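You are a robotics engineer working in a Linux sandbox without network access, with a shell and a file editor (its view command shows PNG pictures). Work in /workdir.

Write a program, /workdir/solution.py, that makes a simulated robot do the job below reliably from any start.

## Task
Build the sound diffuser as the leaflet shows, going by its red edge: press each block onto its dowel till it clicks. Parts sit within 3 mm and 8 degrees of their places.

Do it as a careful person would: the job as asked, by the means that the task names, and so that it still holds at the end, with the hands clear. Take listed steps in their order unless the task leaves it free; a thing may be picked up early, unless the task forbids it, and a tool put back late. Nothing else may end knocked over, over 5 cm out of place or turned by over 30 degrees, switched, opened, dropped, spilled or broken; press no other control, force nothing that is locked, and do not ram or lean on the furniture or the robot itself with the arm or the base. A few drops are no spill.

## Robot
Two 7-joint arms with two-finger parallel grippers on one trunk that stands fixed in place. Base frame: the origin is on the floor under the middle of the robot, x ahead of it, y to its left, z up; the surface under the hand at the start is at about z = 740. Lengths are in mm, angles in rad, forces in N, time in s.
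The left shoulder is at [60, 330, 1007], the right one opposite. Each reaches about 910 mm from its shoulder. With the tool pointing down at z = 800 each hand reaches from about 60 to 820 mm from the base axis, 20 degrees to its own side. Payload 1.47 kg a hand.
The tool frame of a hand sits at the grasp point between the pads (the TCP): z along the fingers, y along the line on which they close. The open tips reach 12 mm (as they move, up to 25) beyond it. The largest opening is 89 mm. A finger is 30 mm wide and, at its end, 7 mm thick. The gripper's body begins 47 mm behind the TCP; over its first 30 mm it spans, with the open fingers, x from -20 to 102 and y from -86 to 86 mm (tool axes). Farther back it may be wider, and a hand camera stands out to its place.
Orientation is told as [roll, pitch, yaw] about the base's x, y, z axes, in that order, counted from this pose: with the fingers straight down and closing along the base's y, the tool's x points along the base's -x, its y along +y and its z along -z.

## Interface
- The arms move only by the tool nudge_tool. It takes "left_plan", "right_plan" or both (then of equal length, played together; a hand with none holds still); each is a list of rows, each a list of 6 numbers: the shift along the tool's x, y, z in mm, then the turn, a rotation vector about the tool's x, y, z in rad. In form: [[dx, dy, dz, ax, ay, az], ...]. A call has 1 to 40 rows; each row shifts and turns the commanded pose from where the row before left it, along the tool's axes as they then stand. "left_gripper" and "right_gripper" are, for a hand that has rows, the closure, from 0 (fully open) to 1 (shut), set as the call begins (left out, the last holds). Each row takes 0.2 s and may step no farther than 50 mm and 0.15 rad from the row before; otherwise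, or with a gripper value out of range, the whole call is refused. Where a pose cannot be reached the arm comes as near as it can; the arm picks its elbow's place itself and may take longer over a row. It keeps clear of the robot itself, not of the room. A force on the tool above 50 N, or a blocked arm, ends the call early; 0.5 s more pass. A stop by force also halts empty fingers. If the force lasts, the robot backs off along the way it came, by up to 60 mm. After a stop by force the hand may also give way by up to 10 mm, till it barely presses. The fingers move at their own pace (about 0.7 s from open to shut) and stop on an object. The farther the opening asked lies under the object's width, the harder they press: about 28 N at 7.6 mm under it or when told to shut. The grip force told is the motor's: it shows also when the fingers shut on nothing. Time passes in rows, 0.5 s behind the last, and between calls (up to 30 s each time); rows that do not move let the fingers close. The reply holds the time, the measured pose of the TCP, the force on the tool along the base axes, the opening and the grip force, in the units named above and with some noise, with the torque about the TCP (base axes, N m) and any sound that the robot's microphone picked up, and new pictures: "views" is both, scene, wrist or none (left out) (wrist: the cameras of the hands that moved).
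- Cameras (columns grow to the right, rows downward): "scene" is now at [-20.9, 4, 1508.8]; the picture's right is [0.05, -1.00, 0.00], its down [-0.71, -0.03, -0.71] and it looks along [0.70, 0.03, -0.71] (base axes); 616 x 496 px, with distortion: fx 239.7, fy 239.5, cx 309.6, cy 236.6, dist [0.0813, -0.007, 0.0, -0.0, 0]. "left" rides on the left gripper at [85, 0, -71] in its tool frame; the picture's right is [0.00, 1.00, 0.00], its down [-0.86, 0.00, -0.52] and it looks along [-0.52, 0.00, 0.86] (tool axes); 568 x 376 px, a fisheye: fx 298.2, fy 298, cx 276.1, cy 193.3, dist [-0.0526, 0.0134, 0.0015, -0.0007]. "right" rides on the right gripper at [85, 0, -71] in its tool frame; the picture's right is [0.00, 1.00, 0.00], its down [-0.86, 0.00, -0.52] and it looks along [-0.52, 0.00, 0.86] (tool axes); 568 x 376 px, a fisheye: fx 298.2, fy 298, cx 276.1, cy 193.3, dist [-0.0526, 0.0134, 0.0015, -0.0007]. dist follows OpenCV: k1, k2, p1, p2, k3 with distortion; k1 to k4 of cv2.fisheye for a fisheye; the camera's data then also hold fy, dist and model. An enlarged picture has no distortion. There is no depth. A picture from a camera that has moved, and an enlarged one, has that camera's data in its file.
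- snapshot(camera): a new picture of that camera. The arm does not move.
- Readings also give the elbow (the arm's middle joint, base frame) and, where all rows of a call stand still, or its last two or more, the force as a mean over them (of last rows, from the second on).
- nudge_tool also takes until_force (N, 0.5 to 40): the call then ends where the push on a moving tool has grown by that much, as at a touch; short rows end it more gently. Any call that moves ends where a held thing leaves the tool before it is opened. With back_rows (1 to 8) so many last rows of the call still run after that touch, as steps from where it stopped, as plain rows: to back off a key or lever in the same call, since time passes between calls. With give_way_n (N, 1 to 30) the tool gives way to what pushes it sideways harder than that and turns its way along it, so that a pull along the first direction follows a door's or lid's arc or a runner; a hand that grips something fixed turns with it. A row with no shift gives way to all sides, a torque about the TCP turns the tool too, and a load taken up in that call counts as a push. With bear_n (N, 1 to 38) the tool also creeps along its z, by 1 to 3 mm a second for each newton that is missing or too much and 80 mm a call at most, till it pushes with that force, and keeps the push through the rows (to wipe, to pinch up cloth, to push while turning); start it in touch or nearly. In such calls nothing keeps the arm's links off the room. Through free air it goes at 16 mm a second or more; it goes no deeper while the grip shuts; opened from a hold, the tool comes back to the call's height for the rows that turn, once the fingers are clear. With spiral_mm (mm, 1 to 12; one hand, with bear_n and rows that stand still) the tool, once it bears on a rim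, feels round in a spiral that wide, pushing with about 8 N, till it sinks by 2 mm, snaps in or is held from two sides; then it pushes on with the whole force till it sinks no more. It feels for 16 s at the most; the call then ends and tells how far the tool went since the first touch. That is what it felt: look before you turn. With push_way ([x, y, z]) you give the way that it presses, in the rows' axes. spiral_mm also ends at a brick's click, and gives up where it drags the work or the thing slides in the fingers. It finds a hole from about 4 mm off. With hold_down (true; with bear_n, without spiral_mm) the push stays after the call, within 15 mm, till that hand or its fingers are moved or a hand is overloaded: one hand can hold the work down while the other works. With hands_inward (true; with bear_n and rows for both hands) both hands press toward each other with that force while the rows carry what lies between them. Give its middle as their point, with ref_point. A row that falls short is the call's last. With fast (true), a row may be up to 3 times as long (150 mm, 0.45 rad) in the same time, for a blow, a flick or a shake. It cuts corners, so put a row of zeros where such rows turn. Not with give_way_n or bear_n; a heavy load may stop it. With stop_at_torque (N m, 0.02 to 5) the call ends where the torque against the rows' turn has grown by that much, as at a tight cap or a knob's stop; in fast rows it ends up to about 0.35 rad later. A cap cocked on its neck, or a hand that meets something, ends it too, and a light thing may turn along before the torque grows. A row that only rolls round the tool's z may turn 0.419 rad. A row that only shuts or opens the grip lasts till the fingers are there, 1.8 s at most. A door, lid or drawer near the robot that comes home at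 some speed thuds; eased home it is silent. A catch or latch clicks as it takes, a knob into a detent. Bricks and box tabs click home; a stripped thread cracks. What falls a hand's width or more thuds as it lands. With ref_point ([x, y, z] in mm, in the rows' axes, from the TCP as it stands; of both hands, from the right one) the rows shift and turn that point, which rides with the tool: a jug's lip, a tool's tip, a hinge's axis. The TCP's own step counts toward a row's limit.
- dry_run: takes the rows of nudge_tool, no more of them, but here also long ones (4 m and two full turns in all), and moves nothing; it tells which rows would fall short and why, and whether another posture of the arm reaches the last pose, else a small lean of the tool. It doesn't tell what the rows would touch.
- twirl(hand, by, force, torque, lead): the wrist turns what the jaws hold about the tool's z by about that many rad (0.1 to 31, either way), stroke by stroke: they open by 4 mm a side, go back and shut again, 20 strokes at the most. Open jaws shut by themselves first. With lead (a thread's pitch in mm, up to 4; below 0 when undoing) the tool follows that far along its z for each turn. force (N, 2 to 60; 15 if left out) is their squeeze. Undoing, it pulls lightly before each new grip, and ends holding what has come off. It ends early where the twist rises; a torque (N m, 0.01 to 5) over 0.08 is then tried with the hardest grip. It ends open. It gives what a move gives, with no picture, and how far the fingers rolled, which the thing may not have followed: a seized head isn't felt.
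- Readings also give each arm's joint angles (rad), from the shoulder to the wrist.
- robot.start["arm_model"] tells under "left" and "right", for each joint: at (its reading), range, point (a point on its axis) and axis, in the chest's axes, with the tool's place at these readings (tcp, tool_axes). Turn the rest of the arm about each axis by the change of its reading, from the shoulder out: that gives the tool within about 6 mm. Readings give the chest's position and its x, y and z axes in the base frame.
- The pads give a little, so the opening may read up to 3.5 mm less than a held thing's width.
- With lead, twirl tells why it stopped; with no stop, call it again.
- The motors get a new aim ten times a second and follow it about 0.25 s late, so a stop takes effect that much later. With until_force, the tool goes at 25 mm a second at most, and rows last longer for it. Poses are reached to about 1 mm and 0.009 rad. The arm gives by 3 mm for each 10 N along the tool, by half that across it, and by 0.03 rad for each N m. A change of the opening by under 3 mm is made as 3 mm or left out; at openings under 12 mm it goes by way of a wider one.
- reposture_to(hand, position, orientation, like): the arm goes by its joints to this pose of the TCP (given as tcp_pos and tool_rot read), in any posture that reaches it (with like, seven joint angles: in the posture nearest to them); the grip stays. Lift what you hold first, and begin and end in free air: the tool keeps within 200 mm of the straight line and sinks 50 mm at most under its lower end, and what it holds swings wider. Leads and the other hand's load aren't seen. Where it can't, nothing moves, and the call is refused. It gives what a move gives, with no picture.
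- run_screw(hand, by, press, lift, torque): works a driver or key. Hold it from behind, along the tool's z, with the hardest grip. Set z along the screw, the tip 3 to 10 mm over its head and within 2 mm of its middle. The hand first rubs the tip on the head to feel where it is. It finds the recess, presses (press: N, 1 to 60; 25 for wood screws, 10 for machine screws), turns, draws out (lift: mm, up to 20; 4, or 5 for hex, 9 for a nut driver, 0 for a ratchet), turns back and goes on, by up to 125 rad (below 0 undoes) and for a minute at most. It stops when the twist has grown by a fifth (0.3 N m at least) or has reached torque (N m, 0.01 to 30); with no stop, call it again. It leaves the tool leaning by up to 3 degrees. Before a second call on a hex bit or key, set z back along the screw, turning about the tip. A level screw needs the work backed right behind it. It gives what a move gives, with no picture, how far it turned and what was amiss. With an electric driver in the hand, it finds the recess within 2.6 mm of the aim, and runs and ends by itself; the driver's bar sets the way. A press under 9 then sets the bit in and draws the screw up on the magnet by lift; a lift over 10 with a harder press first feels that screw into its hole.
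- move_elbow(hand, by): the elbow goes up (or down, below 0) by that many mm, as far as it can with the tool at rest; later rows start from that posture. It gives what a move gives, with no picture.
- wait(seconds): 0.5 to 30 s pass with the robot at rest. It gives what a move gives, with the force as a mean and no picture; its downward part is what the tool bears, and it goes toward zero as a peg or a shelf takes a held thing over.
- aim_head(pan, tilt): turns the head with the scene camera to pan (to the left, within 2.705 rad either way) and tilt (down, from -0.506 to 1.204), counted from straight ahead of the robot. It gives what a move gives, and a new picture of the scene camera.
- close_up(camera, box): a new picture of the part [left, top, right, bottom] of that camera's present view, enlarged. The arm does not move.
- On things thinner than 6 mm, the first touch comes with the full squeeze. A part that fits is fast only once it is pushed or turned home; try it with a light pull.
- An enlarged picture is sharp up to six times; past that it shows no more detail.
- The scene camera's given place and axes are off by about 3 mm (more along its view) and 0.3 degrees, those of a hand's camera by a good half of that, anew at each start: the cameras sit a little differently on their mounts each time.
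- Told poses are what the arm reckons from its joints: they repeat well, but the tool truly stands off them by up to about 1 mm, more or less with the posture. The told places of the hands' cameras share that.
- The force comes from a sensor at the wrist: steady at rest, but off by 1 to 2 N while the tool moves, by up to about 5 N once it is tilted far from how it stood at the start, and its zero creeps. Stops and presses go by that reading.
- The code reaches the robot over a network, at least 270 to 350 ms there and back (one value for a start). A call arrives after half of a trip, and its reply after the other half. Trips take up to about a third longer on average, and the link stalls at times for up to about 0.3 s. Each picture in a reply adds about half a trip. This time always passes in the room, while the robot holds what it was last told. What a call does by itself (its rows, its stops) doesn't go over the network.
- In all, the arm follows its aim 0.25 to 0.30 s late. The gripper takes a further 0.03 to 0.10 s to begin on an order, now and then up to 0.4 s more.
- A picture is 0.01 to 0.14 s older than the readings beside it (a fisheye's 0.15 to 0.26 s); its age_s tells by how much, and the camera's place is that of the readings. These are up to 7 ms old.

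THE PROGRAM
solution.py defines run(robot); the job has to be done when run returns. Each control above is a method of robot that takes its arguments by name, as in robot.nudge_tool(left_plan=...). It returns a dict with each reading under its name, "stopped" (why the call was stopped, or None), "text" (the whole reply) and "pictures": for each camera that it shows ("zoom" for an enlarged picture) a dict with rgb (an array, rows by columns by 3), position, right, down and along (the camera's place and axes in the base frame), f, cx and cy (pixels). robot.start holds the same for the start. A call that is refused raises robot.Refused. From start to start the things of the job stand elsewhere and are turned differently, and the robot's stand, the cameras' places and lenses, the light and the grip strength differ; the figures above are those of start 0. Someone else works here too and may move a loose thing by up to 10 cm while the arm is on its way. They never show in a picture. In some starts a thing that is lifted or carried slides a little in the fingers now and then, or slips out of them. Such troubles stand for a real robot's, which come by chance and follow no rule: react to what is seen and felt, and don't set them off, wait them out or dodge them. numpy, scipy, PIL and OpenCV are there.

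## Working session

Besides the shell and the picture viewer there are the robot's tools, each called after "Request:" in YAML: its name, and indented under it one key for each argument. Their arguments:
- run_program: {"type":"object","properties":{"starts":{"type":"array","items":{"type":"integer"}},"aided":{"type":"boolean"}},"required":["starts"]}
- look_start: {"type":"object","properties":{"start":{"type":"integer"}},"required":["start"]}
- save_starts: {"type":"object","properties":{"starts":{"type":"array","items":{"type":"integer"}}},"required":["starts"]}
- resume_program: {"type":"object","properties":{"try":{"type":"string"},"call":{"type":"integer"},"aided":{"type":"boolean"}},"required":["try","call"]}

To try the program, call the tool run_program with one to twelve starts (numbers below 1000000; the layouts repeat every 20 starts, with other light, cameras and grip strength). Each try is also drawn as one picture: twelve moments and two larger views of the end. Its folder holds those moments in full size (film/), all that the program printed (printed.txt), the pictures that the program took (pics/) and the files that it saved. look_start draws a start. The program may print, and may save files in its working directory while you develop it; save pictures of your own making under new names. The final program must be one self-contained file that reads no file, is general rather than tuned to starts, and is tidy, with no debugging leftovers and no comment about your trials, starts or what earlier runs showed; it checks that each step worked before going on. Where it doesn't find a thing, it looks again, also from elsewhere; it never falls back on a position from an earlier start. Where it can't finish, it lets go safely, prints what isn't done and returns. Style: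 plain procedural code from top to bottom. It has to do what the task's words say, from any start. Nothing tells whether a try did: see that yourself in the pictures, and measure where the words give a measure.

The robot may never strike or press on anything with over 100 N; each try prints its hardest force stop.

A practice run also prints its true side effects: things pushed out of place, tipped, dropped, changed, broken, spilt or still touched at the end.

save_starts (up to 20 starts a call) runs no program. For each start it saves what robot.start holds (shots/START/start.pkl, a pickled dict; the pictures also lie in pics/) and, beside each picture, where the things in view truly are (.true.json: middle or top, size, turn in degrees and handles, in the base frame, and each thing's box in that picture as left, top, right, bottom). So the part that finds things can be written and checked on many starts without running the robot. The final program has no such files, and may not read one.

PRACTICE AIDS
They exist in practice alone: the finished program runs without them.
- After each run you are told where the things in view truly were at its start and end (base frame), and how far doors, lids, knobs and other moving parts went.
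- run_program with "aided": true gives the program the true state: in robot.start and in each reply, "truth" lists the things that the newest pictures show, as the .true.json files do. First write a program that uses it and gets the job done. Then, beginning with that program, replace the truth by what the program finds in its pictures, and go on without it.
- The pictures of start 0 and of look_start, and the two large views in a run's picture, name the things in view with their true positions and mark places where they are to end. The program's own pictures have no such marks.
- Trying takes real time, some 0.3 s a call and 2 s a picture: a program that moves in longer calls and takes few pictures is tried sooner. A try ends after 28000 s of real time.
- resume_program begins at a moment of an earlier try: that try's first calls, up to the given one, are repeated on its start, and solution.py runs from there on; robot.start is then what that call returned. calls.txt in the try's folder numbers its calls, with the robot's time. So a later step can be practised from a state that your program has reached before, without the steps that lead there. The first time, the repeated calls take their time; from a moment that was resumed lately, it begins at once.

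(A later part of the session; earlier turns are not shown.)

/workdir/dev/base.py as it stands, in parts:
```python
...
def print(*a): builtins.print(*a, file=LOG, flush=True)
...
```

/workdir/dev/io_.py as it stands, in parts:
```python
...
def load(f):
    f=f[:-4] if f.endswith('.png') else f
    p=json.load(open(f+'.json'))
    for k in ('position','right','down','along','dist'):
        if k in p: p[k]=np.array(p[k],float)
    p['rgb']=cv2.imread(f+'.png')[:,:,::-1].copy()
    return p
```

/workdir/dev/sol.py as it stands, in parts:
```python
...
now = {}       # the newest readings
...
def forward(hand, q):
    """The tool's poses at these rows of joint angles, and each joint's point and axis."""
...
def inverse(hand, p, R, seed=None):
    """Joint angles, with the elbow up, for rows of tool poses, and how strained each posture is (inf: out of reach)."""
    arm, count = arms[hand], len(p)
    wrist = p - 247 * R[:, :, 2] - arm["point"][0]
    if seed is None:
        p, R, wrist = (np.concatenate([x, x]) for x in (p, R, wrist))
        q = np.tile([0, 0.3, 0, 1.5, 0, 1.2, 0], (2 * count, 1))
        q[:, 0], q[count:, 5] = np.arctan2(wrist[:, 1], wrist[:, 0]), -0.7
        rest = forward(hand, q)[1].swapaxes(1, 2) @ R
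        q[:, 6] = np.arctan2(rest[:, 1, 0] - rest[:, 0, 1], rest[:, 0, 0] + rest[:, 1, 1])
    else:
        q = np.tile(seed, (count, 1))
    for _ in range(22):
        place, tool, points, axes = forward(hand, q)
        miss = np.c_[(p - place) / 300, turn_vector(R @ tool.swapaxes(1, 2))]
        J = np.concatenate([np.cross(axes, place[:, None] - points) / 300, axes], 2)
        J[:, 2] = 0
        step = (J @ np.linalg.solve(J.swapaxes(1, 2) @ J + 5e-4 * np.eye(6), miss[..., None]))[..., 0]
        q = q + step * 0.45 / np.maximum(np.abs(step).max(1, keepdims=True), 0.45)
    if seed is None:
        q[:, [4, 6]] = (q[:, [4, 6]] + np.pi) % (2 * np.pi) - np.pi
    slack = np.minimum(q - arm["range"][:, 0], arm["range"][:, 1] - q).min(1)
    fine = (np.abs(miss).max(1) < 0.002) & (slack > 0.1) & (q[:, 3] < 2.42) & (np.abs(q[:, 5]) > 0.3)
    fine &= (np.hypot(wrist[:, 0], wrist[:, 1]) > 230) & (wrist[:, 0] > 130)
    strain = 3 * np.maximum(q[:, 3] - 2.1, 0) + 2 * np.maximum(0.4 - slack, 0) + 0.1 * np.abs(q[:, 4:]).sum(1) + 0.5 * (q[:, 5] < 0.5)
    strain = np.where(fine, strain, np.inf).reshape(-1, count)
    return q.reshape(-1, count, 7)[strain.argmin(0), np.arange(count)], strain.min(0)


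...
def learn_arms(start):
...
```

```bash
cd /workdir/dev; python - <<'E'
from vis import *
import pickle
st=pickle.load(open('/workdir/shots/0/start.pkl','rb')); now.update(st); learn_arms(st)
q=np.zeros((12,7)); q[:,3]=np.linspace(0,1.1,12); p,R,pts,ax=forward('right',q)
print(np.c_[q[:,3],np.linalg.norm(pts[:,5]-pts[:,1],axis=1)].round(2).T)
E
sed -i 's/(q\[:, 3\] < 2.42)/(q[:, 3] > 0.62)/; s/3 \* np.maximum(q\[:, 3\] - 2.1, 0)/3 * np.maximum(0.95 - q[:, 3], 0)/' parts/d_plan.py; cat parts/*.py > sol.py; python t_plan.py 2>&1 | cut -c1-130
```

```text
[[0.0000e+00 1.0000e-01 2.0000e-01 3.0000e-01 4.0000e-01 5.0000e-01
  6.0000e-01 7.0000e-01 8.0000e-01 9.0000e-01 1.0000e+00 1.1000e+00]
 [6.3595e+02 6.4155e+02 6.4557e+02 6.4798e+02 6.4879e+02 6.4798e+02
  6.4556e+02 6.4155e+02 6.3594e+02 6.2875e+02 6.2000e+02 6.0972e+02]]
   1 [ 609. -221.  771.] stand right 3.6 tilt 50 lean 0 end 40 room 5.9 open 56 None [-0.1, 0.6, 0.0, 2.4, -0.7, -0.8, 0.1]
   2 [ 729. -211.  771.] lay right 3.5 tilt 10 lean 0 end 0 room 2.7 open 48 None [0.1, 0.9, 0.0, 1.3, 0.2, 1.0, 1.7]
   2 [353.   0. 780.] dowel right -0.2 tilt 0 lean 0 end 0 room 9.0 open 56 (1, 4) [0.8, 0.1, 0.0, 2.3, 0.0, 0.7, -0.2]
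   2 [704. 113. 771.] lay right 1.1 tilt 20 lean 0 end 0 room 6.8 open 56 None [0.6, 1.1, 0.0, 1.0, -0.0, 0.7, 0.1]
   2 [353.   0. 780.] dowel right -0.2 tilt 0 lean 0 end 0 room 9.0 open 56 (0, 0) [0.8, 0.1, 0.0, 2.3, 0.0, 0.7, -0.2]
   3 [ 796. -225.  771.] stand right 7.6 tilt 23 lean 12 end 70 room 4.5 open 64 None [0.0, 1.2, 0.0, 0.7, 0.4, 1.2, 1.1]
   3 [816. 156. 771.] lay left 9.1 tilt 26 lean 24 end 0 room 4.4 open 71 None [0.4, 1.3, 0.0, 0.6, -0.4, 1.0, -0.8]
   3 [353.   0. 792.] dowel left 0.1 tilt 10 lean 0 end 10 room 9.0 open 56 (2, 1) [0.9, 0.2, 0.0, 2.1, -0.0, 1.0, -0.2]
0 moves 30 time 13
   2 [ 687. -241.  771.] stand right 8.3 tilt 16 lean -12 end 80 room 3.3 open 64 None [0.1, 0.6, 0.0, 1.9, 0.2, 0.4, -2.7]
   3 [ 739. -178.  771.] lay right 2.4 tilt 0 lean 0 end 0 room 5.0 open 48 None [0.2, 1.0, 0.0, 1.1, 0.0, 1.1, -1.3]
   3 [356.   0. 792.] dowel right -0.3 tilt 0 lean 0 end 0 room 9.0 open 56 (0, 3) [0.8, 0.1, 0.0, 2.3, 0.0, 0.7, -0.2]
21 moves 23 time 7
   1 [ 677. -450.  771.] stand right 3.5 tilt 20 lean 0 end 70 room 5.9 open 56 None [-0.1, 0.6, 0.0, 1.8, -0.5, 0.6, -1.8]
   2 [702.  68. 771.] stand right 6.3 tilt 23 lean 12 end 70 room 6.3 open 64 None [0.5, 1.0, 0.0, 1.1, 0.4, 0.8, 1.5]
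   2 [ 703. -272.  771.] lay right 0.7 tilt 0 lean 0 end 0 room 9.0 open 56 None [0.1, 0.8, 0.0, 1.4, 0.0, 0.9, -1.4]
   2 [352.   0. 780.] dowel right -0.2 tilt 0 lean 0 end 0 room 9.0 open 56 (2, 3) [0.8, 0.1, 0.0, 2.3, 0.0, 0.7, -0.2]
   3 [ 789. -267.  771.] stand right 8.6 tilt 16 lean 12 end 80 room 3.6 open 56 None [0.0, 1.2, 0.0, 0.8, 0.3, 1.2, 0.8]
   3 [821.  17. 771.] stand right 5.5 tilt 51 lean -12 end 40 room 5.5 open 64 None [0.2, 1.2, 0.0, 1.0, 1.2, 0.7, -1.9]
   3 [783. 111. 771.] stand left 5.7 tilt 23 lean 12 end 70 room 6.3 open 64 None [0.2, 1.0, 0.0, 1.1, 0.4, 0.8, -1.7]
22 moves 23 time 8
   1 [677. 306. 771.] stand left 3.7 tilt 50 lean 0 end 40 room 5.9 open 56 None [0.4, 0.8, 0.0, 2.1, 1.2, -0.7, -0.4]
   1 [ 743. -380.  771.] lay right 1.1 tilt 0 lean 0 end 0 room 9.0 open 56 None [-0.1, 1.0, 0.0, 1.1, 0.0, 1.1, 0.3]
   1 [352.   0. 768.] dowel right -0.1 tilt 0 lean 0 end 0 room 9.0 open 56 (2, 2) [0.8, 0.2, 0.0, 2.3, 0.0, 0.6, 0.3]
  FAIL 2 [682. 128. 771.] [-1.  -0.2  0. ]
   2 [ 733. -131.  771.] lay right 2.1 tilt 0 lean 0 end 0 room 4.7 open 56 None [0.3, 1.1, 0.0, 0.9, 0.0, 1.2, -1.3]
   2 [352.   0. 780.] dowel right -0.2 tilt 0 lean 0 end 0 room 9.0 open 56 (1, 4) [0.8, 0.1, 0.0, 2.3, 0.0, 0.7, 0.3]
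   2 [ 684. -227.  771.] lay right 1.6 tilt 20 lean 0 end 0 room 6.8 open 56 None [0.2, 0.6, 0.0, 1.9, 0.2, 0.3, -0.4]
   2 [352.   0. 780.] dowel right -0.2 tilt 0 lean 0 end 0 room 9.0 open 56 (2, 3) [0.8, 0.1, 0.0, 2.3, 0.0, 0.7, -0.2]
   3 [ 791. -275.  771.] lay right 4.2 tilt 16 lean 12 end 0 room 8.5 open 64 None [0.0, 0.9, 0.0, 1.2, 0.2, 0.8, 1.6]
   3 [352.   0. 792.] dowel right -0.3 tilt 0 lean 0 end 0 room 9.0 open 56 (0, 3) [0.8, 0.1, 0.0, 2.3, 0.0, 0.7, -0.2]
24 moves 25 time 12
   1 [ 623. -315.  771.] stand right 7.7 tilt 23 lean -12 end 70 room 4.1 open 64 None [0.2, 0.5, 0.0, 1.9, -0.6, 0.7, -0.8]
   1 [567. 175. 771.] lay right 1.0 tilt 10 lean 0 end 0 room 7.0 open 56 None [0.8, 0.9, 0.0, 1.2, -0.1, 0.8, 0.5]
   1 [412. 110. 768.] dowel right -0.1 tilt 0 lean 0 end 0 room 9.0 open 56 (0, 1) [0.9, 0.5, 0.0, 1.8, 0.0, 0.8, -0.2]
   1 [717. 324. 771.] stand left 6.8 tilt 51 lean -12 end 40 room 5.1 open 64 None [-0.1, 0.7, 0.0, 2.2, -0.4, -0.7, 0.3]
   2 [655. 173. 771.] lay left 1.4 tilt 10 lean 0 end 0 room 7.3 open 56 None [0.3, 0.5, 0.0, 1.9, -0.1, 0.5, 0.3]
   2 [412. 110. 780.] dowel left -0.2 tilt 0 lean 0 end 0 room 9.0 open 56 (2, 0) [0.6, 0.1, 0.0, 2.4, -0.0, 0.7, 0.6]
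   2 [ 674. -170.  771.] lay left 2.5 tilt 20 lean 0 end 0 room 4.5 open 56 None [0.8, 1.1, 0.0, 1.0, -0.3, 0.8, -2.3]
   2 [412. 110. 780.] dowel right -0.2 tilt 0 lean 0 end 0 room 9.0 open 56 (0, 0) [0.9, 0.5, 0.0, 1.8, 0.0, 0.8, -0.2]
   3 [ 792. -152.  771.] stand right 6.7 tilt 16 lean -12 end 80 room 8.5 open 64 None [0.3, 1.2, 0.0, 0.8, -0.3, 1.1, -1.2]
   3 [788. 276. 771.] stand left 5.5 tilt 23 lean -12 end 70 room 6.3 open 64 None [0.2, 1.1, 0.0, 0.9, -0.5, 1.0, 2.0]
26 moves 26 time 14
   1 [ 759. -386.  771.] lay right 1.1 tilt 10 lean 0 end 0 room 7.3 open 56 None [-0.1, 0.9, 0.0, 1.2, 0.2, 0.9, 1.9]
   1 [382.   0. 768.] dowel right -0.1 tilt 0 lean 0 end 0 room 9.0 open 56 (0, 1) [0.8, 0.2, 0.0, 2.3, 0.0, 0.6, -0.2]
   1 [729. 268. 771.] stand left 6.3 tilt 32 lean 12 end 60 room 6.9 open 64 None [0.2, 0.7, 0.0, 1.7, -0.9, 0.5, -1.2]
   2 [723.  89. 771.] lay right 8.3 tilt 24 lean 24 end 0 room 3.2 open 63 None [0.5, 1.2, 0.0, 0.7, 0.4, 0.9, 0.6]
   2 [382.   0. 780.] dowel right -0.2 tilt 0 lean 0 end 0 room 9.0 open 56 (1, 4) [0.8, 0.2, 0.0, 2.3, 0.0, 0.7, -0.2]
   3 [ 777. -220.  771.] lay right 2.0 tilt 10 lean 0 end 0 room 7.0 open 56 None [0.1, 1.1, 0.0, 0.9, 0.1, 1.0, -0.9]
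   3 [382.   0. 792.] dowel right -0.3 tilt 0 lean 0 end 0 room 9.0 open 56 (0, 3) [0.8, 0.1, 0.0, 2.2, 0.0, 0.8, 0.3]
  FAIL 3 [822. 120. 771.] [ 0.8 -0.6  0. ]
   3 [822. 186. 771.] lay left 1.7 tilt 20 lean 0 end 0 room 6.8 open 56 None [0.1, 1.1, 0.0, 0.9, 0.2, 0.8, -0.7]
   3 [382.   0. 792.] dowel right 0.2 tilt 0 lean 0 end 0 room 9.0 open 56 (1, 2) [0.8, 0.1, 0.0, 2.2, 0.0, 0.8, -0.2]
29 moves 24 time 11
   0 [583. 195. 767.] dowel right 3.6 tilt 12 lean -12 end 0 room 6.9 open 64 (0, 2) [0.8, 1.1, 0.0, 0.9, -0.2, 1.0, -0.7]
   1 [696. 275. 771.] stand left 6.9 tilt 61 lean -12 end 30 room 4.4 open 64 None [0.0, 0.8, 0.0, 2.3, -0.2, -1.0, 0.1]
   1 [557. 127. 771.] stand left 3.9 tilt 40 lean 0 end 50 room 3.1 open 48 None [0.6, 0.4, 0.0, 2.1, -1.2, 0.7, -0.9]
   1 [ 697. -373.  771.] stand right 6.2 tilt 23 lean 12 end 70 room 8.5 open 64 None [-0.2, 1.1, 0.0, 0.9, 0.3, 1.4, 0.4]
   2 [ 666. -186.  771.] lay right 2.7 tilt 0 lean 0 end 0 room 3.5 open 48 None [0.2, 0.7, 0.0, 1.6, 0.0, 0.9, -1.4]
   2 [329.   0. 780.] dowel right -0.2 tilt 0 lean 0 end 0 room 9.0 open 56 (2, 3) [0.9, 0.1, 0.0, 2.4, 0.0, 0.7, 0.4]
   3 [ 724. -141.  771.] lay right 1.2 tilt 0 lean 0 end 0 room 7.4 open 56 None [0.3, 1.0, 0.0, 1.1, 0.0, 1.1, -1.0]
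   3 [329.   0. 792.] dowel right -0.3 tilt 0 lean 0 end 0 room 9.0 open 56 (2, 4) [0.9, 0.0, 0.0, 2.4, 0.0, 0.7, 0.4]
   3 [ 772. -243.  771.] stand right 6.2 tilt 16 lean -12 end 80 room 8.5 open 64 None [0.2, 1.1, 0.0, 0.8, -0.3, 1.2, -0.7]
   3 [798.  44. 771.] stand left 5.0 tilt 23 lean -12 end 70 room 6.3 open 64 None [0.3, 0.9, 0.0, 1.3, 0.3, 0.6, -0.1]
30 moves 27 time 11
   1 [607. 133. 771.] stand left 7.5 tilt 23 lean 12 end 70 room 3.8 open 56 None [0.4, 0.9, 0.0, 1.1, -0.2, 1.5, 0.2]
   1 [ 696. -369.  771.] stand right 6.3 tilt 23 lean 12 end 70 room 7.8 open 64 None [-0.2, 1.1, 0.0, 0.8, 0.3, 1.5, 0.3]
   2 [678. 130. 771.] stand left 5.0 tilt 10 lean 0 end 80 room 4.1 open 56 None [0.4, 0.8, 0.0, 1.3, -0.2, 1.0, -1.3]
   3 [757. 147. 771.] lay left 2.2 tilt 20 lean 0 end 0 room 6.8 open 56 None [0.3, 1.0, 0.0, 1.2, -0.1, 0.6, -2.9]
   3 [355.   0. 792.] dowel left -0.3 tilt 0 lean 0 end 0 room 9.0 open 56 (2, 1) [0.8, 0.1, 0.0, 2.3, -0.0, 0.7, -0.2]
   3 [ 780. -218.  771.] lay right 2.4 tilt 20 lean 0 end 0 room 6.8 open 56 None [0.2, 0.8, 0.0, 1.4, -0.4, 0.7, 1.1]
   3 [415.   0. 759.] stand right 5.9 tilt 23 lean 12 end 70 room 6.3 open 64 None [0.6, 0.4, 0.0, 2.2, 0.7, 0.6, 0.6]
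   3 [355.   0. 792.] dowel right -0.3 tilt 0 lean 0 end 0 room 9.0 open 56 (0, 3) [0.8, 0.1, 0.0, 2.3, 0.0, 0.7, 0.3]
32 moves 25 time 11
   1 [ 560. -217.  771.] stand right 4.2 tilt 20 lean 0 end 70 room 3.2 open 56 None [0.1, 0.5, 0.0, 1.9, 0.4, 1.0, 0.8]
   1 [724. 295. 771.] stand left 4.3 tilt 20 lean 0 end 70 room 6.6 open 56 None [0.1, 0.6, 0.0, 1.8, -0.4, 0.4, -2.4]
   2 [ 726. -115.  771.] lay right 5.3 tilt 16 lean 12 end 0 room 4.9 open 64 None [0.2, 0.9, 0.0, 1.1, 0.3, 1.1, -0.9]
   2 [343.   0. 780.] dowel right -0.2 tilt 0 lean 0 end 0 room 9.0 open 56 (1, 4) [0.9, 0.1, 0.0, 2.4, 0.0, 0.7, -0.2]
   3 [789. -88. 771.] stand right 3.6 tilt 30 lean 0 end 60 room 5.0 open 56 None [0.1, 1.2, 0.0, 0.8, 0.6, 1.1, -1.6]
   3 [801. 193. 771.] stand left 9.9 tilt 26 lean -24 end 80 room 5.6 open 71 None [0.1, 1.1, 0.0, 0.9, 0.5, 1.0, 0.5]
   3 [800. 124. 771.] lay left 1.6 tilt 20 lean 0 end 0 room 6.8 open 56 None [0.3, 1.0, 0.0, 1.1, -0.2, 0.7, 0.4]
   3 [343.   0. 792.] dowel left -0.2 tilt 0 lean 0 end 0 room 9.0 open 56 (1, 2) [0.9, 0.1, 0.0, 2.3, -0.0, 0.7, -0.7]
33 moves 25 time 9
   1 [ 587. -205.  771.] lay right 1.4 tilt 0 lean 0 end 0 room 6.1 open 56 None [0.2, 0.5, 0.0, 1.9, 0.0, 0.7, -0.9]
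   1 [346.   0. 768.] dowel right -0.1 tilt 0 lean 0 end 0 room 9.0 open 56 (2, 2) [0.9, 0.2, 0.0, 2.4, 0.0, 0.6, 0.3]
   1 [670. 268. 771.] lay left 5.2 tilt 50 lean 0 end 0 room 4.3 open 56 None [-0.0, 0.6, 0.0, 2.3, -0.3, -0.7, 0.1]
   1 [406.   0. 759.] stand left 6.7 tilt 32 lean -12 end 60 room 2.9 open 56 None [0.6, 0.3, 0.0, 2.4, 1.2, 0.5, 0.6]
   1 [346.   0. 768.] dowel left -0.1 tilt 0 lean 0 end 0 room 9.0 open 56 (0, 1) [0.9, 0.2, 0.0, 2.4, -0.0, 0.6, 0.3]
   3 [ 761. -130.  771.] lay right 1.3 tilt 10 lean 0 end 0 room 7.0 open 56 None [0.3, 1.0, 0.0, 1.1, -0.1, 0.9, 0.4]
   3 [346.   0. 792.] dowel right -0.3 tilt 0 lean 0 end 0 room 9.0 open 56 (2, 4) [0.9, 0.1, 0.0, 2.3, 0.0, 0.7, 0.3]
   3 [809.  75. 771.] lay left 2.8 tilt 20 lean 0 end 0 room 6.8 open 56 None [0.2, 1.2, 0.0, 0.8, 0.3, 1.0, -1.1]
   3 [406.   0. 759.] stand left 5.9 tilt 23 lean -12 end 70 room 6.3 open 64 None [0.6, 0.3, 0.0, 2.2, 0.7, 0.6, 0.6]
   3 [346.   0. 792.] dowel left -0.3 tilt 0 lean 0 end 0 room 9.0 open 56 (0, 3) [0.9, 0.1, 0.0, 2.3, -0.0, 0.7, 0.3]
   3 [788. 239. 771.] lay left 0.8 tilt 10 lean 0 end 0 room 7.0 open 56 None [0.1, 1.0, 0.0, 1.0, 0.1, 0.9, -0.6]
   3 [406.   0. 759.] stand left 5.9 tilt 23 lean -12 end 70 room 6.3 open 64 None [0.6, 0.3, 0.0, 2.2, 0.7, 0.6, 0.6]
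   3 [346.   0. 792.] dowel left -0.3 tilt 0 lean 0 end 0 room 9.0 open 56 (1, 2) [0.9, 0.1, 0.0, 2.3, -0.0, 0.7, 0.3]
38 moves 27 time 13
```

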